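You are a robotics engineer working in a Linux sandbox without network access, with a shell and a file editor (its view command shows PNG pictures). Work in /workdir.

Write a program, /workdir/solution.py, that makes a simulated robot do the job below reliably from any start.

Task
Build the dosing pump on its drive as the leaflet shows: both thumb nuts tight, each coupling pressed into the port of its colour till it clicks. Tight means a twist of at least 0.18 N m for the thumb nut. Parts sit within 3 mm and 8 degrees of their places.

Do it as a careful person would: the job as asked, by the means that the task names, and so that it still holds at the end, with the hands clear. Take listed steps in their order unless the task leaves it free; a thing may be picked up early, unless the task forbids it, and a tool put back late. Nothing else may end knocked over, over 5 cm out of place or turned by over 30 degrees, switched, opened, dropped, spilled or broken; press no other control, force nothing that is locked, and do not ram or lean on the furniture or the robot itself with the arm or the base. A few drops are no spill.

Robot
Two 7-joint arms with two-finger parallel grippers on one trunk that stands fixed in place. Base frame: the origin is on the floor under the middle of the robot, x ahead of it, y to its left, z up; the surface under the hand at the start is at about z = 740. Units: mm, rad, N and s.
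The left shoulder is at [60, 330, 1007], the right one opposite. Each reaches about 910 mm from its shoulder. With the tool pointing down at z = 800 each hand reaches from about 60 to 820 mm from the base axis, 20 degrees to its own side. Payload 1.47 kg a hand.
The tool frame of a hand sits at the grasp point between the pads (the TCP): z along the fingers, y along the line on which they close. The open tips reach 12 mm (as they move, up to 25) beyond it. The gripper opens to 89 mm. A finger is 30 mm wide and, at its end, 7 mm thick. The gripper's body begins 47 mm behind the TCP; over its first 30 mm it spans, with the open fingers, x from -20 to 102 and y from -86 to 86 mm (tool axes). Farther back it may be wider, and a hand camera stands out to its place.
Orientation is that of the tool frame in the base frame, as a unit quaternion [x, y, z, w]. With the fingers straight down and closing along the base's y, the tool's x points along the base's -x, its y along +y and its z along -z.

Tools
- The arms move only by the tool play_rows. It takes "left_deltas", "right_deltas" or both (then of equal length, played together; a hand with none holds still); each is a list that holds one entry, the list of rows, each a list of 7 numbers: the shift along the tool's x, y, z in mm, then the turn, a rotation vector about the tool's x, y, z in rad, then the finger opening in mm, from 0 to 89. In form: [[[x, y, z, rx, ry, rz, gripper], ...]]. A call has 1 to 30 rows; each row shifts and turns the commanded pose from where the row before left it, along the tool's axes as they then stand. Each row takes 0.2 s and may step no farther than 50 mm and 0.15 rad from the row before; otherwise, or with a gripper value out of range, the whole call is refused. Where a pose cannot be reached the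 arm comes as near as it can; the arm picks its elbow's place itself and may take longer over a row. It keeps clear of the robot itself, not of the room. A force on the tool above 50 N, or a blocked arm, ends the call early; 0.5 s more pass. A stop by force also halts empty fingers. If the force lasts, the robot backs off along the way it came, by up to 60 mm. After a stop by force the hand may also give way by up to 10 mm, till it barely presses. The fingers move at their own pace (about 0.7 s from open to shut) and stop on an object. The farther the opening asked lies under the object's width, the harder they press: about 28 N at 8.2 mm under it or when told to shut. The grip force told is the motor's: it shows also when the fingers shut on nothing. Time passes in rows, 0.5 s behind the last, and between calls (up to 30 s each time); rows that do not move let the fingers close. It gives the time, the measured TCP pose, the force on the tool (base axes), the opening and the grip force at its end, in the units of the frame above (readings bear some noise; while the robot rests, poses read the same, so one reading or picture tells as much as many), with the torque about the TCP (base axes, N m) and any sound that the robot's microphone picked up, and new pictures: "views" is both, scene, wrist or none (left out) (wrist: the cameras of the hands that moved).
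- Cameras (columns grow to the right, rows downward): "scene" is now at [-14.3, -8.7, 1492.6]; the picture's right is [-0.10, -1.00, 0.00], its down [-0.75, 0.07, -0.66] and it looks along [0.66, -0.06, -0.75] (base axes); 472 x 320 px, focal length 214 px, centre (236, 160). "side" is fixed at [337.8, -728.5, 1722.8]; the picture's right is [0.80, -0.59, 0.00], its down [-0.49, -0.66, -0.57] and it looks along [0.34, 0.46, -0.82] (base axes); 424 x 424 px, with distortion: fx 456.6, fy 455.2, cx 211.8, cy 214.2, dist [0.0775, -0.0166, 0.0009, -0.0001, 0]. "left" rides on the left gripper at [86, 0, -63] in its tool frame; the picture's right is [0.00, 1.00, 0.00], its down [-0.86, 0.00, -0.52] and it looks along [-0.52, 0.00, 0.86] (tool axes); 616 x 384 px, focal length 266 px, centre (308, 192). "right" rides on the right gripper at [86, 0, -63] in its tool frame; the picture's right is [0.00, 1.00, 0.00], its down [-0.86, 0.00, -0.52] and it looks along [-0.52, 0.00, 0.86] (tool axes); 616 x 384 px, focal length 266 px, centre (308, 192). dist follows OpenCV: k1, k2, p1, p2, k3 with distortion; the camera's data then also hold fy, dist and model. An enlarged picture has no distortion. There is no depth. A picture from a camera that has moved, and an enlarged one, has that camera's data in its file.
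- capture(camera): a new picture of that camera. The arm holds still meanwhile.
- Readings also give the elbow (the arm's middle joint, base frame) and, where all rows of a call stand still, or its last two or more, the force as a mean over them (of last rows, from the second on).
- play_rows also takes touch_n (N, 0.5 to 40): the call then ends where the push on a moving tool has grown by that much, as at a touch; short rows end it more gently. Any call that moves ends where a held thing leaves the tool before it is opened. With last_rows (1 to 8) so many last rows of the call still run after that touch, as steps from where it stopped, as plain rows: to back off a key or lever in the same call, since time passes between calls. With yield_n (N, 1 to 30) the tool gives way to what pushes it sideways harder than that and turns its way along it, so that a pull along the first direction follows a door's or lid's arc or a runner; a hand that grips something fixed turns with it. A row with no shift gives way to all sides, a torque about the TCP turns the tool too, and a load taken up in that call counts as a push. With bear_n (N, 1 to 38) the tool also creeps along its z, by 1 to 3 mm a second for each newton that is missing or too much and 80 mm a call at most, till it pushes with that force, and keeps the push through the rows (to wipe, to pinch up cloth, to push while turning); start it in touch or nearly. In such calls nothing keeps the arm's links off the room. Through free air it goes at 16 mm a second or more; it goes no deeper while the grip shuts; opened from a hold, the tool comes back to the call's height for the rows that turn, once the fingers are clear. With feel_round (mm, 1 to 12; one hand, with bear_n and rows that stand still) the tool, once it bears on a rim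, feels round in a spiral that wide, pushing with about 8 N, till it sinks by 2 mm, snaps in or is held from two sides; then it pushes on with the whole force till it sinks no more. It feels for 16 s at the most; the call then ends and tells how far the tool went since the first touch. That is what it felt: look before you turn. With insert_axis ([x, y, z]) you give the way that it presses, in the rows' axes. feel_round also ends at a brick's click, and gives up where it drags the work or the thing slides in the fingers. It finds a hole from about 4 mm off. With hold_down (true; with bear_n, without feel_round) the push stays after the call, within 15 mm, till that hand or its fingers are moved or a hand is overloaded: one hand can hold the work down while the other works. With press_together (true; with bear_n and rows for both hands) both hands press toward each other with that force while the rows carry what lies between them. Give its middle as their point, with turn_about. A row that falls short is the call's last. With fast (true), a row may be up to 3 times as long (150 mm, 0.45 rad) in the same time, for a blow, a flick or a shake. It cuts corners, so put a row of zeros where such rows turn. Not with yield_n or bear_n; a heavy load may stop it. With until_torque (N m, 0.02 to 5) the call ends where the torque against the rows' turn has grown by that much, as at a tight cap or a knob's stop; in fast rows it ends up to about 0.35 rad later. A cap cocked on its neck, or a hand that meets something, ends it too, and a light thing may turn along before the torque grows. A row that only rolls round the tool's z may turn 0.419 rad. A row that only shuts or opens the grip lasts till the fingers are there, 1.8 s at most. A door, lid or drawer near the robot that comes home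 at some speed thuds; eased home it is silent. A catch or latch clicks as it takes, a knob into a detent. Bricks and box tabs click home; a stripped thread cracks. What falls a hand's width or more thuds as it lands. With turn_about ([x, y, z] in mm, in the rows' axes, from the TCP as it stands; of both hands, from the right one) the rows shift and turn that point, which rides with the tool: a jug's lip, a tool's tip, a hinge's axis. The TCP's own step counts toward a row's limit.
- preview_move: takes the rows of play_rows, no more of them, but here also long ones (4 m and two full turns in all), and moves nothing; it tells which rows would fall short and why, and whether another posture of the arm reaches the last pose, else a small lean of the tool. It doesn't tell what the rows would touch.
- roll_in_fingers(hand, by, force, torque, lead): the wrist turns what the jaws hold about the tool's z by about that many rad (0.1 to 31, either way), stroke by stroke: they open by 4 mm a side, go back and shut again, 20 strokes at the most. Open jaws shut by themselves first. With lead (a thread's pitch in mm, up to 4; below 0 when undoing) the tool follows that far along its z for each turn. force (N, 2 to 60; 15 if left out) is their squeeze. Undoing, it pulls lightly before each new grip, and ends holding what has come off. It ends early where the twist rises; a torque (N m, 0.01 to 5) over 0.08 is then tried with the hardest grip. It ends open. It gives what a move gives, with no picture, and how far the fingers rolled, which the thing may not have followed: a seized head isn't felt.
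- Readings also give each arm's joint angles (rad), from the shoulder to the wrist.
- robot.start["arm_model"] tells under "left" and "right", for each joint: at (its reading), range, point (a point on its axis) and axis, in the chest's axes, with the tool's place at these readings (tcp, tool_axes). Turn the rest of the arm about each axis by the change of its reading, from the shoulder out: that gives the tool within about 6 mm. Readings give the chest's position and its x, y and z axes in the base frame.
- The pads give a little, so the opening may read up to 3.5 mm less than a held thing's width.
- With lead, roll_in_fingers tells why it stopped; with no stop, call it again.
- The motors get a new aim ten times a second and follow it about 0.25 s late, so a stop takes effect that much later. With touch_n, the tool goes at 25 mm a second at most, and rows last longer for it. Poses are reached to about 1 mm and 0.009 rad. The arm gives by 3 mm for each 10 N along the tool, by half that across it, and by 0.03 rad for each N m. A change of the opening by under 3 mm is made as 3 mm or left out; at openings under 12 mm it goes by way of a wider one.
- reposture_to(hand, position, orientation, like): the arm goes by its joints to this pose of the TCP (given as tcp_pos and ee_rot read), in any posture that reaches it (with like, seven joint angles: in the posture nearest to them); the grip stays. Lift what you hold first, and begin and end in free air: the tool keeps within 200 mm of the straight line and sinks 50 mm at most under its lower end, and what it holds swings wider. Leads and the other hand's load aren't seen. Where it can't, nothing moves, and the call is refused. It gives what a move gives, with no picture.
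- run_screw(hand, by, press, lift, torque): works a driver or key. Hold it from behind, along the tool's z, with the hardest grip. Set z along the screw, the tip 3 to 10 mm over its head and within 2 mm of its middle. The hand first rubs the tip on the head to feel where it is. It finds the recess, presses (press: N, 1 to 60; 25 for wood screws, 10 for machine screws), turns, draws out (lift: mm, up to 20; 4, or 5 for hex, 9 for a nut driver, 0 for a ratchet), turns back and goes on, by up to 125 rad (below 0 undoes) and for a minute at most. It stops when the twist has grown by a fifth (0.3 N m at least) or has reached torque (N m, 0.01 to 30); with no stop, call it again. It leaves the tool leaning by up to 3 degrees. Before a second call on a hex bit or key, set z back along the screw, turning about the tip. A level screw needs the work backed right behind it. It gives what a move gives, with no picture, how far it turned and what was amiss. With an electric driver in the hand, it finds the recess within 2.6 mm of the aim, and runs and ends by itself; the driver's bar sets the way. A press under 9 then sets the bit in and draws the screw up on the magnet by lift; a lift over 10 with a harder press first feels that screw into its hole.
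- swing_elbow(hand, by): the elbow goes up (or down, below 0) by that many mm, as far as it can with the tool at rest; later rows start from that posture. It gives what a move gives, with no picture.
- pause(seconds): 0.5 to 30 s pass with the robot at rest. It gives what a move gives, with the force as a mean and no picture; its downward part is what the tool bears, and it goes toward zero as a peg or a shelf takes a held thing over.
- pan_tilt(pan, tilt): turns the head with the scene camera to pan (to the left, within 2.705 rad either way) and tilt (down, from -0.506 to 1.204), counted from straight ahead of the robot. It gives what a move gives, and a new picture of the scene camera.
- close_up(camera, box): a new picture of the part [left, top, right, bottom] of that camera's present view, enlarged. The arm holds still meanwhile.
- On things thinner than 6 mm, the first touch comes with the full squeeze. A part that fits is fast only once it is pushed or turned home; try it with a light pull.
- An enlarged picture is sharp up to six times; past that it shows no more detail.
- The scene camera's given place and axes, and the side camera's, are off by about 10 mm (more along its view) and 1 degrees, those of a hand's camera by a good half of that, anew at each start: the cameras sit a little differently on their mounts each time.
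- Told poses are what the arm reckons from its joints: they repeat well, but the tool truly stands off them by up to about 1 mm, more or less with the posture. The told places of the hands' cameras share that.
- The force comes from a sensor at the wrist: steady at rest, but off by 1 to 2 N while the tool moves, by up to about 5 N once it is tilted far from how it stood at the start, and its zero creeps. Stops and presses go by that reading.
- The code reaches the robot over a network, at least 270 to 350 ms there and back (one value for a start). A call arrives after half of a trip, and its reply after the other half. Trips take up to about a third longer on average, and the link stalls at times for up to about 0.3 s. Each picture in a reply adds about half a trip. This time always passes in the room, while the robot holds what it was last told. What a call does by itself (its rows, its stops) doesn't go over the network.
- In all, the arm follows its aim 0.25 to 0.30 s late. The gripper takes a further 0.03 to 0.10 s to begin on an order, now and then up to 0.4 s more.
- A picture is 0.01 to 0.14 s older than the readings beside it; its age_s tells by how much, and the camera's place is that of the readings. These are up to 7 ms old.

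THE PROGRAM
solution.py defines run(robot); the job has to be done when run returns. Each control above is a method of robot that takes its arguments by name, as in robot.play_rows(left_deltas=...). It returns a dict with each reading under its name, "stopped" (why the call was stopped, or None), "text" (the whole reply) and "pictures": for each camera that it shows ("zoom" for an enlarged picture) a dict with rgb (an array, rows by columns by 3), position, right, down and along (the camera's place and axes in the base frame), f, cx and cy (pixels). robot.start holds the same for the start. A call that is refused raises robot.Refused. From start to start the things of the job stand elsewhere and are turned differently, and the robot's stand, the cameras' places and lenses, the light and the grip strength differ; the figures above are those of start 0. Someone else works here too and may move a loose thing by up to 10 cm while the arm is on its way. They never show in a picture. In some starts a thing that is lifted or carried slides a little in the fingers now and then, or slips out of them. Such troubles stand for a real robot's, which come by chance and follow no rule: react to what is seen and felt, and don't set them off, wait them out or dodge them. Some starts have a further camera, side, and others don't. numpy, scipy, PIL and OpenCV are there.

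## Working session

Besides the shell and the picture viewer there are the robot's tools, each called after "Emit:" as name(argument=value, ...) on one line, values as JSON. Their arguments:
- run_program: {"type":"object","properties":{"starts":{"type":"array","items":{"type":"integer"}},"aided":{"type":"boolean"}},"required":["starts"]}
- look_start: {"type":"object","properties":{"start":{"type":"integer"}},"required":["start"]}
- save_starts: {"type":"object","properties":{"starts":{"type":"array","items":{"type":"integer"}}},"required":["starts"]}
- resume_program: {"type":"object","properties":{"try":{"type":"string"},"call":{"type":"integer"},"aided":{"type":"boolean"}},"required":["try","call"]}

Start 0 reads:
t: 0.0
left_tcp_pos: [424.2, 184.5, 1025.5]
left_ee_rot: [-0.001, 1.0, 0.0, 0.0]
left_contact_force: [0.0, 0.0, 0.0]
left_ft_torque: [0.0, 0.0, 0.0]
left_width: 88.8
left_grip_force: 0.1
left_joint angles: [1.274, -0.421, -0.756, 2.161, -0.295, 1.307, -2.498]
left_elbow: [70.0, 422.1, 1290.1]
right_tcp_pos: [419.3, -196.1, 1046.0]
right_ee_rot: [-0.001, 1.0, -0.001, 0.0]
right_contact_force: [0.0, 0.0, 0.0]
right_ft_torque: [0.0, 0.0, 0.0]
right_width: 88.8
right_grip_force: 0.0
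right_joint angles: [1.421, -0.539, -0.84, 2.122, -0.4, 1.414, -2.417]
right_elbow: [80.9, -455.0, 1275.8]
chest position: [-0.0, -0.0, 1007.0]
chest axes: [[1.0, 0.0004, 0.0], [-0.0004, 1.0, 0.0], [0.0, 0.0, 1.0]]
head pan, tilt: [-0.098, 0.85]
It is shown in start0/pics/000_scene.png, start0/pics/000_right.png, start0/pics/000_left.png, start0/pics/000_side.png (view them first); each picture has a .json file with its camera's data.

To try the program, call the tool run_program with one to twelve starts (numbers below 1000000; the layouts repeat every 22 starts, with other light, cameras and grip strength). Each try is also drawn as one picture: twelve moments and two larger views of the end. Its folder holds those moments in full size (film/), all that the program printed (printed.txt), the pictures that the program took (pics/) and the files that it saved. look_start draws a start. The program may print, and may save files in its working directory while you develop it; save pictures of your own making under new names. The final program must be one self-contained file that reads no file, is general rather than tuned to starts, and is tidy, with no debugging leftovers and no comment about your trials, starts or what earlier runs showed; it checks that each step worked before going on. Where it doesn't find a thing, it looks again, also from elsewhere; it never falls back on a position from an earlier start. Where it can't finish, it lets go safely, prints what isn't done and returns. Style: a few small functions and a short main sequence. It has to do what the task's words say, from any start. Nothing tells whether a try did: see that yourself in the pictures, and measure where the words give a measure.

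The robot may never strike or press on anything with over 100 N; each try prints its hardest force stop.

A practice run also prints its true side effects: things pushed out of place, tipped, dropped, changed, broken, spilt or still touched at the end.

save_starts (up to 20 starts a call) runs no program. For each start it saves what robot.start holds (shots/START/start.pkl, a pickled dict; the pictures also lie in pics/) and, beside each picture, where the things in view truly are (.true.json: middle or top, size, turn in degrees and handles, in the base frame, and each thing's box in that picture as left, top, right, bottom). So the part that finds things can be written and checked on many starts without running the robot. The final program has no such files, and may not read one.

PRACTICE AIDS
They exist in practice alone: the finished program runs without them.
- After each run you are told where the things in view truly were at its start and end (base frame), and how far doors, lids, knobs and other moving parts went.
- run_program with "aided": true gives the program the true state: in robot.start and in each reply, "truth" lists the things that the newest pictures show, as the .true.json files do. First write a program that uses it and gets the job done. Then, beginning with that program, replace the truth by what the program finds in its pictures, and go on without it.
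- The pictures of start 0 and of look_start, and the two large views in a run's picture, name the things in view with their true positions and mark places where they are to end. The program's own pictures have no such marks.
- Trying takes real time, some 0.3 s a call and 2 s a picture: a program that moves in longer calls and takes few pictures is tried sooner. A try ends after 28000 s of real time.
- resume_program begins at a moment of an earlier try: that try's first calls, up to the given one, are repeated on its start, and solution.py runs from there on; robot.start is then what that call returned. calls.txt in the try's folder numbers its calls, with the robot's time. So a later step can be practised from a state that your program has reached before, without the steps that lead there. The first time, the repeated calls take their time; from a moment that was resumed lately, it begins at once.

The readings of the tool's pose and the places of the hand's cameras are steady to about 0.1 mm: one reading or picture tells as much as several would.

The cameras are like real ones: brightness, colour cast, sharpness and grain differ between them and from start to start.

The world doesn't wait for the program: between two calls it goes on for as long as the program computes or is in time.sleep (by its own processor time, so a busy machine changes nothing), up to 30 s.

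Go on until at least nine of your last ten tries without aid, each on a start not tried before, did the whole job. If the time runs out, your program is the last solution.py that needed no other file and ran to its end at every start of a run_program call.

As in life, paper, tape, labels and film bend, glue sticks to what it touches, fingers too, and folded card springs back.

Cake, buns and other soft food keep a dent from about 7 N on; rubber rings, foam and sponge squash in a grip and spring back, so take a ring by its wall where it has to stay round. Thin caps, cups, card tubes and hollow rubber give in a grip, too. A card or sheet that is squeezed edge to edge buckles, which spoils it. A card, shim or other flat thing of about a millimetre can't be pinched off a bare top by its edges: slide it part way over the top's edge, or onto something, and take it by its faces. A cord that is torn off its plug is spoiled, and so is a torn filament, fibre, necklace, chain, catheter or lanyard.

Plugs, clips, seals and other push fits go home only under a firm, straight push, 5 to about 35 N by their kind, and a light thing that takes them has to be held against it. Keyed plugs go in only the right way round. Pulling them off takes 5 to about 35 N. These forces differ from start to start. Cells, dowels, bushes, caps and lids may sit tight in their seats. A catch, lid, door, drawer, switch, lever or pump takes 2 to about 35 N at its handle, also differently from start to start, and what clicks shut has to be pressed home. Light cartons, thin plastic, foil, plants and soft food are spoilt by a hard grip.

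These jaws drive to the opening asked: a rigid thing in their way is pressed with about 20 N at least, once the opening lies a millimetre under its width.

```bash
cd /workdir; ls -laR . | head -50; for f in start0/pics/*.json; do echo $f; cat $f; echo; done; nproc; python3 -c "import cv2, scipy, numpy; print(cv2.__version__, scipy.__version__, numpy.__version__)"; pip list 2>/dev/null
```

```text
.:
total 16
drwxr-xr-x  4 agent agent 4096 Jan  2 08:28 .
drwxr-xr-x 22 root  root  4096 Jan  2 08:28 ..
drwxr-xr-x  2 agent agent 4096 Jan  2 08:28 pics
drwxr-xr-x  3 agent agent 4096 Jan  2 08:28 start0

./pics:
total 8
drwxr-xr-x 2 agent agent 4096 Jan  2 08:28 .
drwxr-xr-x 4 agent agent 4096 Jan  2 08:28 ..

./start0:
total 12
drwxr-xr-x 3 agent agent 4096 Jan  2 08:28 .
drwxr-xr-x 4 agent agent 4096 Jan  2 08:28 ..
drwxr-xr-x 2 agent agent 4096 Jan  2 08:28 pics

./start0/pics:
total 1176
drwxr-xr-x 2 agent agent   4096 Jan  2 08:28 .
drwxr-xr-x 3 agent agent   4096 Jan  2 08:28 ..
-rw-r--r-- 1 agent agent    191 Jan  1  1970 000_left.json
-rw-r--r-- 1 agent agent 298341 Jan  1  1970 000_left.png
-rw-r--r-- 1 agent agent    195 Jan  1  1970 000_right.json
-rw-r--r-- 1 agent agent 373512 Jan  1  1970 000_right.png
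-rw-r--r-- 1 agent agent    194 Jan  1  1970 000_scene.json
-rw-r--r-- 1 agent agent 224944 Jan  1  1970 000_scene.png
-rw-r--r-- 1 agent agent    276 Jan  1  1970 000_side.json
-rw-r--r-- 1 agent agent 274792 Jan  1  1970 000_side.png
start0/pics/000_left.json
{"position": [337.1, 185.9, 1089.0], "right": [-0.0, 1.0, 0.0011], "down": [0.8564, -0.0006, 0.5163], "along": [0.5163, 0.0009, -0.8564], "f": 265.6, "cx": 308.0, "cy": 192.0, "age_s": 0.028}
start0/pics/000_right.json
{"position": [331.6, -196.7, 1109.8], "right": [0.0006, 1.0, -0.0021], "down": [0.8564, 0.0006, 0.5162], "along": [0.5162, -0.0021, -0.8564], "f": 265.6, "cx": 308.0, "cy": 192.0, "age_s": 0.043}
start0/pics/000_scene.json
{"position": [-14.3, -8.7, 1492.6], "right": [-0.0979, -0.9952, 0.0], "down": [-0.7477, 0.0735, -0.66], "along": [0.6568, -0.0646, -0.7513], "f": 214.2, "cx": 236.0, "cy": 160.0, "age_s": 0.041}
start0/pics/000_side.json
{"position": [337.8, -728.5, 1722.8], "right": [0.8044, -0.5941, 0.0], "down": [-0.4866, -0.6589, -0.5736], "along": [0.3408, 0.4614, -0.8191], "f": 456.6, "cx": 211.8, "cy": 214.2, "fy": 455.2, "dist": [0.0775, -0.0166, 0.0009, -0.0001, 0], "model": "radial", "age_s": 0.038}
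2
4.12.0 1.16.1 2.3.5
```

View /workdir/start0/pics/000_scene.png

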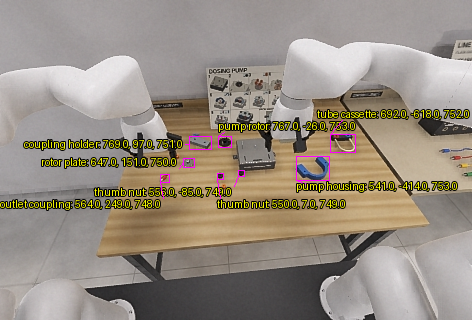

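View /workdir/start0/pics/000_right.png

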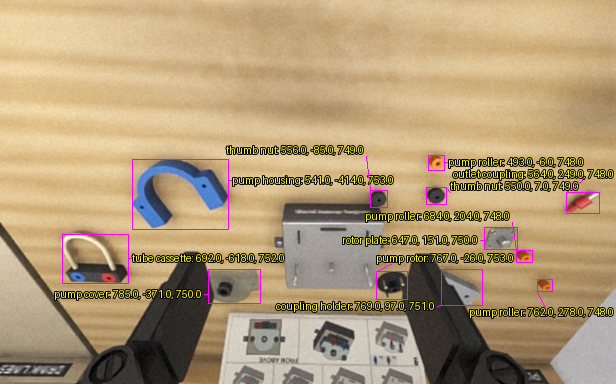

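View /workdir/start0/pics/000_left.png

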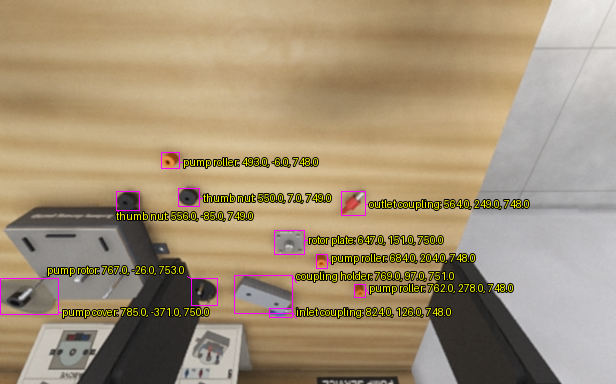

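View /workdir/start0/pics/000_side.png

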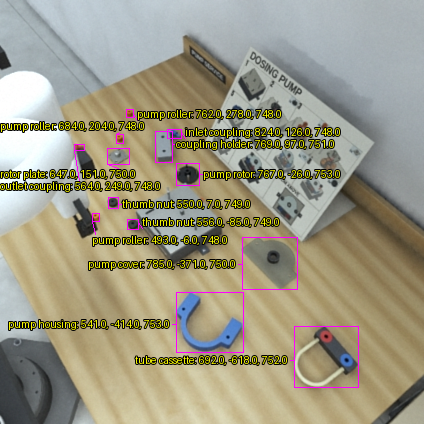

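Emit:
save_starts(starts=[0,1,2,3,4,5,6,7,8,9,10,11,12,13,14,15,16,17,18,19])

```text
shots/0: start.pkl, pics/000_scene.true.json, pics/000_right.true.json, pics/000_left.true.json, pics/000_side.true.json
shots/1: start.pkl, pics/000_scene.true.json, pics/000_right.true.json, pics/000_left.true.json, pics/000_side.true.json
shots/2: start.pkl, pics/000_scene.true.json, pics/000_right.true.json, pics/000_left.true.json, pics/000_side.true.json
shots/3: start.pkl, pics/000_scene.true.json, pics/000_right.true.json, pics/000_left.true.json, pics/000_side.true.json
shots/4: start.pkl, pics/000_scene.true.json, pics/000_right.true.json, pics/000_left.true.json, pics/000_side.true.json
shots/5: start.pkl, pics/000_scene.true.json, pics/000_right.true.json, pics/000_left.true.json, pics/000_side.true.json
shots/6: start.pkl, pics/000_scene.true.json, pics/000_right.true.json, pics/000_left.true.json, pics/000_side.true.json
shots/7: start.pkl, pics/000_scene.true.json, pics/000_right.true.json, pics/000_left.true.json, pics/000_side.true.json
shots/8: start.pkl, pics/000_scene.true.json, pics/000_right.true.json, pics/000_left.true.json, pics/000_side.true.json
shots/9: start.pkl, pics/000_scene.true.json, pics/000_right.true.json, pics/000_left.true.json, pics/000_side.true.json
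shots/10: start.pkl, pics/000_scene.true.json, pics/000_right.true.json, pics/000_left.true.json, pics/000_side.true.json
shots/11: start.pkl, pics/000_scene.true.json, pics/000_right.true.json, pics/000_left.true.json, pics/000_side.true.json
shots/12: start.pkl, pics/000_scene.true.json, pics/000_right.true.json, pics/000_left.true.json, pics/000_side.true.json
shots/13: start.pkl, pics/000_scene.true.json, pics/000_right.true.json, pics/000_left.true.json, pics/000_side.true.json
shots/14: start.pkl, pics/000_scene.true.json, pics/000_right.true.json, pics/000_left.true.json, pics/000_side.true.json
shots/15: start.pkl, pics/000_scene.true.json, pics/000_right.true.json, pics/000_left.true.json, pics/000_side.true.json
shots/16: start.pkl, pics/000_scene.true.json, pics/000_right.true.json, pics/000_left.true.json, pics/000_side.true.json
shots/17: start.pkl, pics/000_scene.true.json, pics/000_right.true.json, pics/000_left.true.json, pics/000_side.true.json
shots/18: start.pkl, pics/000_scene.true.json, pics/000_right.true.json, pics/000_left.true.json, pics/000_side.true.json
shots/19: start.pkl, pics/000_scene.true.json, pics/000_right.true.json, pics/000_left.true.json, pics/000_side.true.json
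```

```bash
cd /workdir; ls shots/0 shots/0/pics; cat shots/0/pics/*scene.true.json; python3 -c "
import pickle
d=pickle.load(open('shots/0/start.pkl','rb'))
for k,v in d.items():
    if k=='pictures': 
        for c,p in v.items(): print(c,{a:(b if a!='rgb' else b.shape) for a,b in p.items()})
    else: print(k,':',v)
"
```

```text
shots/0:
pics
start.pkl

shots/0/pics:
000_left.json
000_left.png
000_left.true.json
000_right.json
000_right.png
000_right.true.json
000_scene.json
000_scene.png
000_scene.true.json
000_side.json
000_side.png
000_side.true.json
{"time_s": 0.0, "things": [{"name": "pump rotor", "centre": [767.0, -26.0, 753.0], "size": [64.0, 64.0, 26.0], "yaw": 16.0, "tilt": 0, "foot_top_z": [740.0, 766.0], "box": [218, 136, 231, 147]}, {"name": "pump roller", "centre": [493.0, -6.0, 748.0], "size": [18.0, 18.0, 16.0], "yaw": -146.0, "tilt": 0, "foot_top_z": [740.0, 756.0]}, {"name": "pump roller", "centre": [762.0, 278.0, 748.0], "size": [18.0, 18.0, 16.0], "yaw": 8.0, "tilt": 0, "foot_top_z": [740.0, 756.0]}, {"name": "pump roller", "centre": [684.0, 204.0, 748.0], "size": [18.0, 18.0, 16.0], "yaw": -94.0, "tilt": 0, "foot_top_z": [740.0, 756.0]}, {"name": "rotor plate", "centre": [647.0, 151.0, 750.0], "size": [43.0, 43.0, 20.0], "yaw": -177.0, "tilt": 0, "foot_top_z": [740.0, 760.0], "box": [183, 158, 194, 167]}, {"name": "pump housing", "centre": [541.0, -414.0, 753.0], "size": [140.0, 96.0, 27.0], "yaw": 110.0, "tilt": 0, "foot_top_z": [740.0, 767.0], "box": [296, 156, 329, 180]}, {"name": "tube cassette", "centre": [692.0, -618.0, 752.0], "size": [100.0, 116.0, 24.0], "yaw": 88.0, "tilt": 0, "foot_top_z": [740.0, 764.0], "box": [330, 134, 355, 152]}, {"name": "pump cover", "centre": [785.0, -371.0, 750.0], "size": [140.0, 96.0, 20.0], "yaw": -88.0, "tilt":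 0, "foot_top_z": [740.0, 760.0]}, {"name": "thumb nut", "centre": [556.0, -85.0, 749.0], "size": [26.0, 26.0, 17.0], "yaw": 77.0, "tilt": 0, "foot_top_z": [740.0, 757.0], "box": [238, 170, 244, 176]}, {"name": "thumb nut", "centre": [550.0, 7.0, 749.0], "size": [26.0, 26.0, 17.0], "yaw": -37.0, "tilt": 0, "foot_top_z": [740.0, 757.0], "box": [217, 173, 223, 179]}, {"name": "inlet coupling", "centre": [824.0, 126.0, 748.0], "size": [17.0, 17.0, 47.0], "yaw": -76.0, "tilt": 90, "foot_top_z": [740.0, 757.0]}, {"name": "outlet coupling", "centre": [564.0, 249.0, 748.0], "size": [17.0, 17.0, 47.0], "yaw": -39.0, "tilt": 90, "foot_top_z": [740.0, 757.0], "box": [160, 174, 169, 182]}, {"name": "coupling holder", "centre": [769.0, 97.0, 751.0], "size": [100.0, 40.0, 22.0], "yaw": -120.0, "tilt": 0, "foot_top_z": [740.0, 762.0], "box": [189, 136, 211, 149]}]}stopped : None
text : t: 0.0
left_tcp_pos: [424.2, 184.5, 1025.5]
left_ee_rot: [-0.001, 1.0, 0.0, 0.0]
left_contact_force: [0.0, 0.0, 0.0]
left_ft_torque: [0.0, 0.0, 0.0]
left_width: 88.8
left_grip_force: 0.1
left_joint angles: [1.274, -0.421, -0.756, 2.161, -0.295, 1.307, -2.498]
left_elbow: [70.0, 422.1, 1290.1]
right_tcp_pos: [419.3, -196.1, 1046.0]
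right_ee_rot: [-0.001, 1.0, -0.001, 0.0]
right_contact_force: [0.0, 0.0, 0.0]
right_ft_torque: [0.0, 0.0, 0.0]
right_width: 88.8
right_grip_force: 0.0
right_joint angles: [1.421, -0.539, -0.84, 2.122, -0.4, 1.414, -2.417]
right_elbow: [80.9, -455.0, 1275.8]
chest position: [-0.0, -0.0, 1007.0]
chest axes: [[1.0, 0.0004, 0.0], [-0.0004, 1.0, 0.0], [0.0, 0.0, 1.0]]
head pan, tilt: [-0.098, 0.85]
t : 0.0
left_tcp_pos : [424.2, 184.5, 1025.5]
left_ee_rot : [-0.001, 1.0, 0.0, 0.0]
left_contact_force : [0.0, 0.0, 0.0]
left_ft_torque : [0.0, 0.0, 0.0]
left_width : 88.8
left_grip_force : 0.1
left_joint angles : [1.274, -0.421, -0.756, 2.161, -0.295, 1.307, -2.498]
left_elbow : [70.0, 422.1, 1290.1]
right_tcp_pos : [419.3, -196.1, 1046.0]
right_ee_rot : [-0.001, 1.0, -0.001, 0.0]
right_contact_force : [0.0, 0.0, 0.0]
right_ft_torque : [0.0, 0.0, 0.0]
right_width : 88.8
right_grip_force : 0.0
right_joint angles : [1.421, -0.539, -0.84, 2.122, -0.4, 1.414, -2.417]
right_elbow : [80.9, -455.0, 1275.8]
chest position : [-0.0, -0.0, 1007.0]
chest axes : [[1.0, 0.0004, 0.0], [-0.0004, 1.0, 0.0], [0.0, 0.0, 1.0]]
head pan, tilt : [-0.098, 0.85]
scene {'position': array([ -14.3,   -8.7, 1492.6]), 'right': array([-0.0979, -0.9952,  0.    ]), 'down': array([-0.7477,  0.0735, -0.66  ]), 'along': array([ 0.6568, -0.0646, -0.7513]), 'f': 214.2, 'cx': 236.0, 'cy': 160.0, 'age_s': 0.041, 'rgb': (320, 472, 3)}
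right {'position': array([ 331.6, -196.7, 1109.8]), 'right': array([ 6.0e-04,  1.0e+00, -2.1e-03]), 'down': array([8.564e-01, 6.000e-04, 5.162e-01]), 'along': array([ 0.5162, -0.0021, -0.8564]), 'f': 265.6, 'cx': 308.0, 'cy': 192.0, 'age_s': 0.043, 'rgb': (384, 616, 3)}
left {'position': array([ 337.1,  185.9, 1089. ]), 'right': array([-0.    ,  1.    ,  0.0011]), 'down': array([ 8.564e-01, -6.000e-04,  5.163e-01]), 'along': array([ 0.5163,  0.0009, -0.8564]), 'f': 265.6, 'cx': 308.0, 'cy': 192.0, 'age_s': 0.028, 'rgb': (384, 616, 3)}
side {'position': array([ 337.8, -728.5, 1722.8]), 'right': array([ 0.8044, -0.5941,  0.    ]), 'down': array([-0.4866, -0.6589, -0.5736]), 'along': array([ 0.3408,  0.4614, -0.8191]), 'f': 456.6, 'cx': 211.8, 'cy': 214.2, 'fy': 455.2, 'dist': array([ 0.0775, -0.0166,  0.0009, -0.0001,  0.    ]), 'model': 'radial', 'age_s': 0.038, 'rgb': (424, 424, 3)}
arm_model : {'left': {'at': [1.27444, -0.42045, -0.75625, 2.16054, -0.29461, 1.3076, -2.49792], 'range': [[-3.05433, 3.05433], [-2.02458, 2.05949], [-3.05433, 3.05433], [-0.05236, 3.15905], [-3.05433, 3.05433], [-1.65806, 3.10669], [-3.05433, 3.05433]], 'point': [[60.0, 330.0, 0.0], [60.0, 330.0, 0.0], [25.1, 444.4, 267.5], [69.7, 421.5, 283.1], [363.4, 229.8, 265.3], [363.4, 229.8, 265.3], [424.2, 184.4, 168.2]], 'axis': [[0.0, 0.0, -1.0], [0.9564, 0.2921, 0.0], [0.1192, -0.3903, -0.9129], [0.5128, 0.8116, -0.28], [-0.7729, 0.5784, 0.2609], [0.5992, 0.8006, 0.0003], [0.0005, -0.0007, 1.0]], 'slides': [False, False, False, False, False, False, False], 'tcp': [424.1, 184.5, 18.4], 'tool_axes': [[-1.0, -0.0012, 0.0005], [-0.0012, 1.0, 0.0007], [-0.0005, 0.0007, -1.0]]}, 'right': {'at': [1.4207, -0.53983, -0.83915, 2.12302, -0.39933, 1.41424, -2.4178], 'range': [[-3.05433, 3.05433], [-2.02458, 2.05949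], [-3.05433, 3.05433], [-0.05236, 3.15905], [-3.05433, 3.05433], [-1.65806, 3.10669], [-3.05433, 3.05433]], 'point': [[60.0, -330.0, 0.0], [60.0, -330.0, 0.0], [37.5, -478.9, 251.3], [80.6, -455.0, 269.4], [362.3, -245.9, 285.9], [362.3, -245.9, 285.9], [419.1, -195.7, 188.8]], 'axis': [[0.0, 0.0, 1.0], [-0.9888, 0.1495, 0.0], [-0.0768, -0.5082, 0.8578], [-0.5652, 0.731, 0.3824], [0.7396, 0.6543, -0.1577], [-0.6628, 0.7488, -0.0017], [-0.0002, -0.0025, -1.0]], 'slides': [False, False, False, False, False, False, False], 'tcp': [419.1, -196.1, 39.0], 'tool_axes': [[-1.0, -0.0008, 0.0002], [-0.0008, 1.0, -0.0025], [-0.0002, -0.0025, -1.0]]}}
```

Emit:
save_starts(starts=[20,21,22,23,24,25,26,27,28,29,30,31,32,33,34,35,36,37,38,39])

```text
shots/20: start.pkl, pics/000_scene.true.json, pics/000_right.true.json, pics/000_left.true.json, pics/000_side.true.json
shots/21: start.pkl, pics/000_scene.true.json, pics/000_right.true.json, pics/000_left.true.json, pics/000_side.true.json
shots/22: start.pkl, pics/000_scene.true.json, pics/000_right.true.json, pics/000_left.true.json, pics/000_side.true.json
shots/23: start.pkl, pics/000_scene.true.json, pics/000_right.true.json, pics/000_left.true.json, pics/000_side.true.json
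shots/24: start.pkl, pics/000_scene.true.json, pics/000_right.true.json, pics/000_left.true.json, pics/000_side.true.json
shots/25: start.pkl, pics/000_scene.true.json, pics/000_right.true.json, pics/000_left.true.json, pics/000_side.true.json
shots/26: start.pkl, pics/000_scene.true.json, pics/000_right.true.json, pics/000_left.true.json, pics/000_side.true.json
shots/27: start.pkl, pics/000_scene.true.json, pics/000_right.true.json, pics/000_left.true.json, pics/000_side.true.json
shots/28: start.pkl, pics/000_scene.true.json, pics/000_right.true.json, pics/000_left.true.json, pics/000_side.true.json
shots/29: start.pkl, pics/000_scene.true.json, pics/000_right.true.json, pics/000_left.true.json, pics/000_side.true.json
shots/30: start.pkl, pics/000_scene.true.json, pics/000_right.true.json, pics/000_left.true.json, pics/000_side.true.json
shots/31: start.pkl, pics/000_scene.true.json, pics/000_right.true.json, pics/000_left.true.json, pics/000_side.true.json
shots/32: start.pkl, pics/000_scene.true.json, pics/000_right.true.json, pics/000_left.true.json, pics/000_side.true.json
shots/33: start.pkl, pics/000_scene.true.json, pics/000_right.true.json, pics/000_left.true.json, pics/000_side.true.json
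shots/34: start.pkl, pics/000_scene.true.json, pics/000_right.true.json, pics/000_left.true.json, pics/000_side.true.json
shots/35: start.pkl, pics/000_scene.true.json, pics/000_right.true.json, pics/000_left.true.json, pics/000_side.true.json
shots/36: start.pkl, pics/000_scene.true.json, pics/000_right.true.json, pics/000_left.true.json, pics/000_side.true.json
shots/37: start.pkl, pics/000_scene.true.json, pics/000_right.true.json, pics/000_left.true.json, pics/000_side.true.json
shots/38: start.pkl, pics/000_scene.true.json, pics/000_right.true.json, pics/000_left.true.json, pics/000_side.true.json
shots/39: start.pkl, pics/000_scene.true.json, pics/000_right.true.json, pics/000_left.true.json, pics/000_side.true.json
```

```bash
cd /workdir; cat > solution.py <<'EOF'
import numpy as np
def run(robot):
    r = robot.close_up(camera="scene", box=[200, 58, 295, 135])
    r = robot.close_up(camera="side", box=[210, 40, 410, 240])
    r = robot.close_up(camera="right", box=[260, 170, 420, 310])
    # raise the right hand's view toward the leaflet
    rows = [[0,0,0,0,0.1,0,89]]*7
    r = robot.play_rows(right_deltas=[rows], views="both")
    print(r["text"])
    rows = [[0,0,0,0,-0.1,0,89]]*14
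    r = robot.play_rows(right_deltas=[rows], views="both")
    print(r["text"])
EOF
python3 - <<'EOF'
import json,glob,pickle
import numpy as np
for s in range(20):
    d=pickle.load(open(f'shots/{s}/start.pkl','rb'))
    th={}
    for f in glob.glob(f'shots/{s}/pics/*.true.json'):
        for t in json.load(open(f))['things']:
            th[(t['name'],tuple(t['centre']))]=t
    print(s, list(d['pictures'].keys()), d['left_tcp_pos'], d['right_tcp_pos'], d['chest position'], d['head pan, tilt'])
    print('   ', '; '.join(f"{k[0]} {[int(x) for x in k[1]]} {int(t['yaw'])}" for k,t in sorted(th.items())))
EOF
```

```text
0 ['scene', 'right', 'left', 'side'] [424.2, 184.5, 1025.5] [419.3, -196.1, 1046.0] [-0.0, -0.0, 1007.0] [-0.098, 0.85]
    coupling holder [769, 97, 751] -120; inlet coupling [824, 126, 748] -76; outlet coupling [564, 249, 748] -39; pump cover [785, -371, 750] -88; pump housing [541, -414, 753] 110; pump roller [493, -6, 748] -146; pump roller [684, 204, 748] -94; pump roller [762, 278, 748] 8; pump rotor [767, -26, 753] 16; rotor plate [647, 151, 750] -177; thumb nut [550, 7, 749] -37; thumb nut [556, -85, 749] 77; tube cassette [692, -618, 752] 88
1 ['scene', 'right', 'left', 'side'] [446.8, 118.3, 1030.0] [356.9, -160.7, 1098.6] [0.1, 0.0, 1007.1] [-0.236, 0.953]
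    coupling holder [720, 170, 751] -90; inlet coupling [641, 320, 748] -8; outlet coupling [609, 170, 748] 34; pump cover [714, -287, 750] -78; pump housing [543, -315, 753] 3; pump roller [374, -32, 748] 89; pump roller [516, 239, 748] 176; pump roller [754, -93, 748] 107; pump roller [775, -39, 748] 9; pump rotor [366, 142, 753] -179; rotor plate [452, -139, 750] -17; thumb nut [481, -15, 749] -64; thumb nut [695, -69, 749] -59; tube cassette [419, -507, 752] 119
2 ['scene', 'right', 'left', 'side'] [379.1, 96.9, 1118.2] [414.9, -206.4, 1093.3] [0.0, -0.2, 1006.9] [-0.29, 0.923]
    inlet coupling [716, -234, 748] -26; outlet coupling [764, 178, 748] 116; pump cover [818, -450, 750] -179; pump housing [530, -366, 753] -23; pump roller [479, -50, 748] 80; pump roller [564, 147, 748] 25; pump roller [566, 110, 748] 93; pump roller [652, 0, 748] -41; pump rotor [576, 47, 753] 179; rotor plate [506, 263, 750] 176; thumb nut [437, 72, 749] -135; thumb nut [703, -57, 749] -95; tube cassette [513, -543, 752] -80
3 ['scene', 'right', 'left', 'side'] [334.9, 203.6, 1130.8] [374.8, -113.4, 1096.3] [-0.2, -0.0, 1006.9] [0.002, 0.874]
    inlet coupling [686, 89, 748] 56; outlet coupling [818, 352, 748] 11; pump cover [607, -435, 750] 36; pump housing [680, -223, 753] 170; pump roller [512, -49, 748] -16; pump roller [695, 372, 748] 152; pump roller [751, 125, 748] 81; pump roller [783, 178, 748] 10; pump rotor [434, -37, 753] -92; rotor plate [576, 432, 750] 6; thumb nut [584, 180, 749] 13; thumb nut [699, 307, 749] 111; tube cassette [851, -302, 752] 167
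4 ['scene', 'right', 'left', 'side'] [413.9, 300.1, 1062.6] [452.0, -99.2, 1027.9] [-0.0, 0.1, 1007.0] [-0.138, 0.901]
    inlet coupling [763, 131, 748] -106; outlet coupling [626, 348, 748] -65; pump cover [756, -214, 750] -85; pump housing [600, -150, 753] -14; pump roller [496, 160, 748] -128; pump roller [748, 352, 748] -127; pump roller [773, 89, 748] -51; pump roller [819, 377, 748] 33; pump rotor [477, -14, 753] 27; rotor plate [805, -8, 750] 112; thumb nut [676, 242, 749] 10; thumb nut [698, 327, 749] -168; tube cassette [613, -411, 752] -134
5 ['scene', 'right', 'left', 'side'] [418.9, 196.3, 1056.9] [361.8, -150.9, 1086.4] [-0.0, -0.0, 1007.1] [0.103, 0.723]
    coupling holder [720, 170, 751] -90; inlet coupling [731, -54, 748] 92; outlet coupling [780, 135, 748] -59; pump cover [718, -270, 750] -92; pump housing [533, -319, 753] 51; pump roller [576, 234, 748] 73; pump roller [595, 152, 748] 158; pump roller [638, 154, 748] -104; pump roller [760, 266, 748] 154; pump rotor [464, 85, 753] 56; rotor plate [715, -128, 750] -146; thumb nut [555, 134, 749] 93; thumb nut [649, 229, 749] 76; tube cassette [742, -500, 752] -68
6 ['scene', 'right', 'left', 'side'] [361.4, 289.5, 1086.7] [385.2, -71.8, 1081.8] [-0.0, 0.0, 1007.0] [-0.054, 0.89]
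    inlet coupling [492, 201, 748] 77; outlet coupling [580, 276, 748] 166; pump cover [678, -168, 750] 32; pump housing [480, -184, 753] -78; pump roller [557, 168, 748] 76; pump roller [562, 419, 748] 138; pump roller [697, 154, 748] -123; pump roller [728, 48, 748] 13; pump rotor [688, 428, 753] -163; rotor plate [500, 72, 750] -11; thumb nut [650, 189, 749] -160; thumb nut [823, 259, 749] -116; tube cassette [580, -435, 752] -115
7 ['scene', 'right', 'left', 'side'] [392.7, 244.3, 1106.4] [425.3, -181.9, 1062.2] [-0.2, 0.1, 1006.9] [-0.176, 0.935]
    inlet coupling [507, 343, 748] -13; outlet coupling [796, 205, 748] -3; pump cover [788, -372, 750] -97; pump housing [434, -206, 753] -160; pump roller [471, -89, 748] -9; pump roller [565, 378, 748] 81; pump roller [657, 253, 748] -40; pump roller [749, -17, 748] -78; pump rotor [433, 263, 753] 60; rotor plate [545, 46, 750] 88; thumb nut [422, 104, 749] -130; thumb nut [770, 308, 749] -38; tube cassette [436, -467, 752] 100
8 ['scene', 'right', 'left', 'side'] [379.9, 93.9, 1068.6] [340.5, -193.3, 1131.0] [-0.0, 0.1, 1007.1] [-0.162, 0.904]
    inlet coupling [495, 194, 748] -104; outlet coupling [555, 201, 748] 48; pump cover [666, -442, 750] -77; pump housing [496, -345, 753] -10; pump roller [449, -190, 748] 138; pump roller [564, -77, 748] 3; pump roller [750, -144, 748] -49; pump rotor [661, -54, 753] 6; rotor plate [611, 318, 750] -162; thumb nut [555, -9, 749] 136; thumb nut [646, 188, 749] -128; tube cassette [726, -622, 752] 158
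9 ['scene', 'right', 'left', 'side'] [379.0, 98.6, 1059.6] [403.9, -225.8, 1093.3] [-0.2, -0.1, 1006.9] [-0.131, 0.831]
    inlet coupling [572, 133, 748] -170; outlet coupling [632, 7, 748] 128; pump cover [761, -342, 750] -99; pump housing [603, -301, 753] -179; pump roller [517, 126, 748] -179; pump roller [520, -11, 748] 108; pump roller [600, -89, 748] 111; pump roller [761, 328, 748] 147; pump rotor [704, 54, 753] 146; rotor plate [684, 207, 750] 37; thumb nut [522, -63, 749] -46; thumb nut [815, -38, 749] -26; tube cassette [604, -449, 752] 126
10 ['scene', 'right', 'left', 'side'] [371.1, 276.3, 1108.5] [380.1, -93.9, 1084.0] [0.1, 0.0, 1007.0] [0.021, 0.92]
    inlet coupling [736, -86, 748] -5; outlet coupling [676, 338, 748] 113; pump cover [682, -348, 750] -87; pump housing [397, -221, 753] -5; pump roller [446, -20, 748] 156; pump roller [477, 83, 748] -85; pump roller [510, -117, 748] -160; pump roller [563, 102, 748] 53; pump rotor [769, 301, 753] -67; rotor plate [578, 392, 750] -17; thumb nut [585, 205, 749] -151; thumb nut [645, 192, 749] -80; tube cassette [609, -526, 752] -7
11 ['scene', 'right', 'left', 'side'] [379.1, 265.6, 1073.5] [374.6, -115.6, 1080.5] [0.1, -0.1, 1007.1] [-0.061, 0.892]
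    inlet coupling [720, 76, 748] -136; outlet coupling [542, 155, 748] -180; pump cover [647, -274, 750] -148; pump housing [434, -217, 753] -82; pump roller [526, 7, 748] -145; pump roller [539, 207, 748] -51; pump roller [586, 19, 748] -35; pump roller [652, 357, 748] 8; pump rotor [791, 292, 753] -2; rotor plate [720, -55, 750] 14; thumb nut [616, 92, 749] 175; thumb nut [676, 63, 749] 150; tube cassette [569, -443, 752] 92
12 ['scene', 'right', 'left', 'side'] [442.4, 136.1, 1030.4] [440.4, -224.4, 1102.0] [-0.2, 0.0, 1007.1] [-0.227, 0.949]
    coupling holder [720, 70, 751] -90; inlet coupling [690, 265, 748] 148; outlet coupling [618, 124, 748] 147; pump cover [721, -429, 750] -85; pump housing [444, -390, 753] 49; pump roller [437, -169, 748] 54; pump roller [448, -212, 748] 162; pump roller [619, -27, 748] 91; pump roller [702, -137, 748] -168; pump rotor [389, 97, 753] -24; rotor plate [717, -191, 750] -84; thumb nut [725, 194, 749] 34; thumb nut [751, -86, 749] 43; tube cassette [651, -643, 752] -135
13 ['scene', 'right', 'left', 'side'] [369.3, 131.4, 1118.2] [420.3, -193.7, 1051.2] [0.0, -0.0, 1007.1] [-0.161, 0.915]
    inlet coupling [787, 75, 748] 3; outlet coupling [651, 181, 748] 16; pump cover [739, -340, 750] 118; pump housing [512, -291, 753] -31; pump roller [509, 208, 748] 136; pump roller [546, -122, 748] 12; pump roller [625, 6, 748] -104; pump roller [780, 174, 748] -68; pump rotor [398, -88, 753] -9; rotor plate [709, -6, 750] -109; thumb nut [518, 118, 749] 103; thumb nut [740, 270, 749] 156; tube cassette [744, -577, 752] -146
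14 ['scene', 'right', 'left', 'side'] [426.3, 180.5, 1081.8] [355.1, -165.8, 1108.3] [0.1, 0.1, 1006.9] [-0.297, 0.937]
    coupling holder [714, 155, 751] -94; inlet coupling [745, 112, 748] -110; outlet coupling [534, 124, 748] -89; pump cover [676, -372, 750] 133; pump housing [395, -184, 753] 18; pump roller [462, -65, 748] -101; pump roller [643, 93, 748] -46; pump roller [699, 55, 748] 102; pump roller [741, -151, 748] -148; pump rotor [827, 289, 753] -117; rotor plate [636, 200, 750] -38; thumb nut [542, 37, 749] 67; thumb nut [624, 48, 749] 29; tube cassette [523, -561, 752] 125
15 ['scene', 'right', 'left', 'side'] [408.2, 217.1, 1049.4] [424.1, -186.9, 1068.4] [-0.1, -0.0, 1006.9] [-0.148, 0.911]
    inlet coupling [734, 64, 748] -142; outlet coupling [724, 235, 748] 108; pump cover [726, -365, 750] -85; pump housing [542, -256, 753] 142; pump roller [671, 265, 748] 49; pump roller [677, 150, 748] -160; pump roller [769, -91, 748] -82; pump roller [862, 178, 748] 45; pump rotor [438, 160, 753] 32; rotor plate [644, 88, 750] -72; thumb nut [582, 150, 749] -12; thumb nut [584, 85, 749] -107; tube cassette [747, -558, 752] -80
16 ['scene', 'right', 'left', 'side'] [319.7, 635.0, 1031.1] [431.2, -169.1, 1077.0] [-0.1, 0.0, 1006.9] [-0.119, 0.948]
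    inlet coupling [712, 300, 748] -4; outlet coupling [589, 371, 748] 99; pump cover [680, -287, 750] -161; pump housing [421, -253, 753] 23; pump roller [477, 207, 748] 87; pump roller [634, 224, 748] 117; pump roller [640, 18, 748] -123; pump roller [745, -85, 748] -87; pump rotor [613, 119, 753] 152; rotor plate [823, 182, 750] 59; thumb nut [417, 51, 749] -71; thumb nut [636, 380, 749] -146; tube cassette [571, -530, 752] 156
17 ['scene', 'right', 'left', 'side'] [360.1, 153.2, 1122.9] [365.9, -139.5, 1090.9] [0.0, -0.1, 1006.9] [-0.023, 0.885]
    inlet coupling [760, 48, 748] 43; outlet coupling [728, 336, 748] 133; pump cover [721, -308, 750] 118; pump housing [474, -320, 753] 3; pump roller [502, -55, 748] 127; pump roller [677, 275, 748] -153; pump roller [775, 249, 748] -95; pump rotor [652, 37, 753] -124; rotor plate [546, 228, 750] -148; thumb nut [579, 115, 749] 62; thumb nut [610, 219, 749] -99; tube cassette [753, -488, 752] -178
18 ['scene', 'right', 'left', 'side'] [416.2, 202.6, 1024.0] [439.5, -146.6, 1025.1] [0.1, 0.1, 1007.1] [-0.009, 0.874]
    coupling holder [720, 270, 751] -90; inlet coupling [724, 112, 748] -114; outlet coupling [527, 87, 748] -8; pump cover [724, -185, 750] -92; pump housing [497, -196, 753] -109; pump roller [490, 192, 748] 24; pump roller [520, 431, 748] 30; pump roller [757, 408, 748] 101; pump roller [771, 217, 748] -26; pump rotor [716, 26, 753] 149; rotor plate [489, 357, 750] -69; thumb nut [462, 97, 749] -77; thumb nut [569, 219, 749] 66; tube cassette [578, -405, 752] 20
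19 ['scene', 'right', 'left', 'side'] [417.5, 199.8, 1080.0] [358.1, -158.0, 1115.8] [0.2, 0.0, 1007.1] [-0.195, 0.948]
    coupling holder [720, 170, 751] -90; inlet coupling [757, 214, 748] -72; outlet coupling [661, 109, 748] 0; pump cover [696, -343, 750] -105; pump housing [510, -298, 753] -157; pump roller [396, 245, 748] -11; pump roller [545, 208, 748] 142; pump roller [703, -41, 748] 121; pump roller [790, -32, 748] 0; pump rotor [437, -51, 753] -103; rotor plate [580, 70, 750] 161; thumb nut [736, 289, 749] 176; thumb nut [836, 210, 749] -117; tube cassette [689, -540, 752] -66
```

Emit:
run_program(starts=[0])

```text
start 0: the program ran to its end; ended at 8 s after 5 calls; force stops 0; side effects: none; picture: runs/003_start0/film.png
truly, at the start (base frame, mm): pump rotor middle [767.0, -26.0, 753.0], turned 16.0 degrees; pump roller middle [493.0, -6.0, 748.0], turned -146.0 degrees; pump roller middle [762.0, 278.0, 748.0], turned 8.0 degrees; pump roller middle [684.0, 204.0, 748.0], turned -94.0 degrees; rotor plate middle [647.0, 151.0, 750.0], turned -177.0 degrees; pump housing middle [541.0, -414.0, 753.0], turned 110.0 degrees; tube cassette middle [692.0, -618.0, 752.0], turned 88.0 degrees; pump cover middle [785.0, -371.0, 750.0], turned -88.0 degrees; thumb nut middle [556.0, -85.0, 749.0], turned 77.0 degrees; thumb nut middle [550.0, 7.0, 749.0], turned -37.0 degrees; inlet coupling middle [824.0, 126.0, 748.0], turned -76.0 degrees; outlet coupling middle [564.0, 249.0, 748.0], turned -39.0 degrees; coupling holder middle [769.0, 97.0, 751.0], turned -120.0 degrees
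truly, at the end (base frame, mm): pump rotor middle [767.0, -26.0, 753.0], turned 16.0 degrees; pump roller middle [493.0, -6.0, 748.0], turned -146.0 degrees; pump roller middle [762.0, 278.0, 748.0], turned 8.0 degrees; pump roller middle [684.0, 204.0, 748.0], turned -94.0 degrees; rotor plate middle [647.0, 151.0, 750.0], turned -177.0 degrees; pump housing middle [541.0, -414.0, 753.0], turned 110.0 degrees; tube cassette middle [692.0, -618.0, 752.0], turned 88.0 degrees; pump cover middle [785.0, -371.0, 750.0], turned -88.0 degrees; thumb nut middle [556.0, -85.0, 749.0], turned 77.0 degrees; thumb nut middle [550.0, 7.0, 749.0], turned -37.0 degrees; inlet coupling middle [824.0, 126.0, 748.0], turned -76.0 degrees; outlet coupling middle [564.0, 249.0, 748.0], turned -39.0 degrees; coupling holder middle [769.0, 97.0, 751.0], turned -120.0 degrees
t: 3.6
left_tcp_pos: [424.2, 184.0, 1025.7]
left_ee_rot: [-0.001, 1.0, 0.0, 0.0]
left_contact_force: [0.1, 0.2, 0.1]
left_ft_torque: [-0.03, 0.01, 0.0]
left_width: 88.8
left_grip_force: 0.0
left_joint angles: [1.274, -0.421, -0.756, 2.161, -0.295, 1.307, -2.496]
left_elbow: [70.0, 422.1, 1290.1]
right_tcp_pos: [419.1, -195.9, 1046.3]
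right_ee_rot: [-0.002, 0.94, -0.001, -0.342]
right_contact_force: [0.2, 0.4, -0.1]
right_ft_torque: [-0.04, 0.02, 0.02]
right_width: 88.8
right_grip_force: 0.1
right_joint angles: [0.92, 0.349, -0.829, 1.511, 0.311, 2.091, -3.061]
right_elbow: [172.1, -246.9, 1270.0]
right joints allow a turn about the tool's z of: [6.283, 0.0]
chest position: [0.1, 0.1, 1007.0]
chest axes: [[1.0, 0.0001, -0.0001], [-0.0001, 1.0, -0.0001], [0.0001, 0.0001, 1.0]]
head pan, tilt: [-0.098, 0.85]
t: 7.6
left_tcp_pos: [424.2, 184.1, 1025.7]
left_ee_rot: [-0.001, 1.0, 0.0, 0.0]
left_contact_force: [0.1, 0.0, -0.1]
left_ft_torque: [0.01, 0.01, 0.0]
left_width: 88.8
left_grip_force: 0.0
left_joint angles: [1.274, -0.421, -0.756, 2.159, -0.293, 1.309, -2.498]
left_elbow: [70.0, 420.9, 1290.0]
right_tcp_pos: [418.8, -196.2, 1046.0]
right_ee_rot: [0.001, 0.939, 0.0, 0.343]
right_contact_force: [-0.4, 0.0, 0.2]
right_ft_torque: [0.0, -0.01, 0.01]
right_width: 88.8
right_grip_force: 0.1
right_joint angles: [0.833, -0.812, -0.297, 2.684, -0.852, 0.785, -2.098]
right_elbow: [-47.8, -471.9, 1245.1]
right joints allow a turn about the tool's z of: [6.283, -1.047]
chest position: [-0.0, -0.0, 1007.0]
chest axes: [[1.0, 0.0, 0.0], [0.0, 1.0, 0.0], [0.0, 0.0, 1.0]]
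head pan, tilt: [-0.098, 0.85]
```

```bash
cd /workdir; python3 - <<'EOF'
from PIL import Image
import glob
for k in range(2):
    W=Image.new('RGB',(424*4,424*3))
    for i in range(12):
        im=Image.open(f'shots/{k*12+i}/pics/000_side.png')
        W.paste(im,((i%4)*424,(i//4)*424))
    W.save(f'/tmp/sides{k}.png')
EOF
```

```text
(no output)
```

```bash
cd /workdir; ls -R runs/003_start0; cat runs/003_start0/calls.txt; cat runs/003_start0/pics/*zoom*.json
```

```text
runs/003_start0:
calls.txt
film
film.png
pics
printed.txt
solution.py

runs/003_start0/film:
00_0s.png
01_0s.png
02_4s.png
03_4s.png
04_4s.png
05_4s.png
06_8s.png
07_8s.png
08_8s.png
09_8s.png
10_8s.png
11_8s.png

runs/003_start0/pics:
000_left.json
000_left.png
000_right.json
000_right.png
000_scene.json
000_scene.png
000_side.json
000_side.png
001_zoom.json
001_zoom.png
002_zoom.json
002_zoom.png
003_zoom.json
003_zoom.png
004_right.json
004_right.png
004_scene.json
004_scene.png
005_right.json
005_right.png
005_scene.json
005_scene.png
1 0.2 s close_up
2 0.7 s close_up
3 1.2 s close_up
4 3.6 s play_rows
5 7.6 s play_rows
{"position": [-14.3, -8.7, 1492.6], "right": [-0.0983, -0.9952, 0.0], "down": [-0.7476, 0.0738, -0.66], "along": [0.6568, -0.0649, -0.7513], "f": 890.1, "cx": 188.2, "cy": 423.9, "age_s": 0.017}{"position": [337.8, -728.5, 1722.8], "right": [0.8044, -0.5941, 0.0], "down": [-0.4866, -0.6589, -0.5736], "along": [0.3408, 0.4614, -0.8191], "f": 972.9, "cx": 5.4, "cy": 368.7, "age_s": 0.026}{"position": [331.5, -196.8, 1109.8], "right": [0.0011, 1.0, -0.002], "down": [0.8564, 0.0002, 0.5162], "along": [0.5162, -0.0023, -0.8564], "f": 728.6, "cx": 220.2, "cy": 60.3, "age_s": 0.029}
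```

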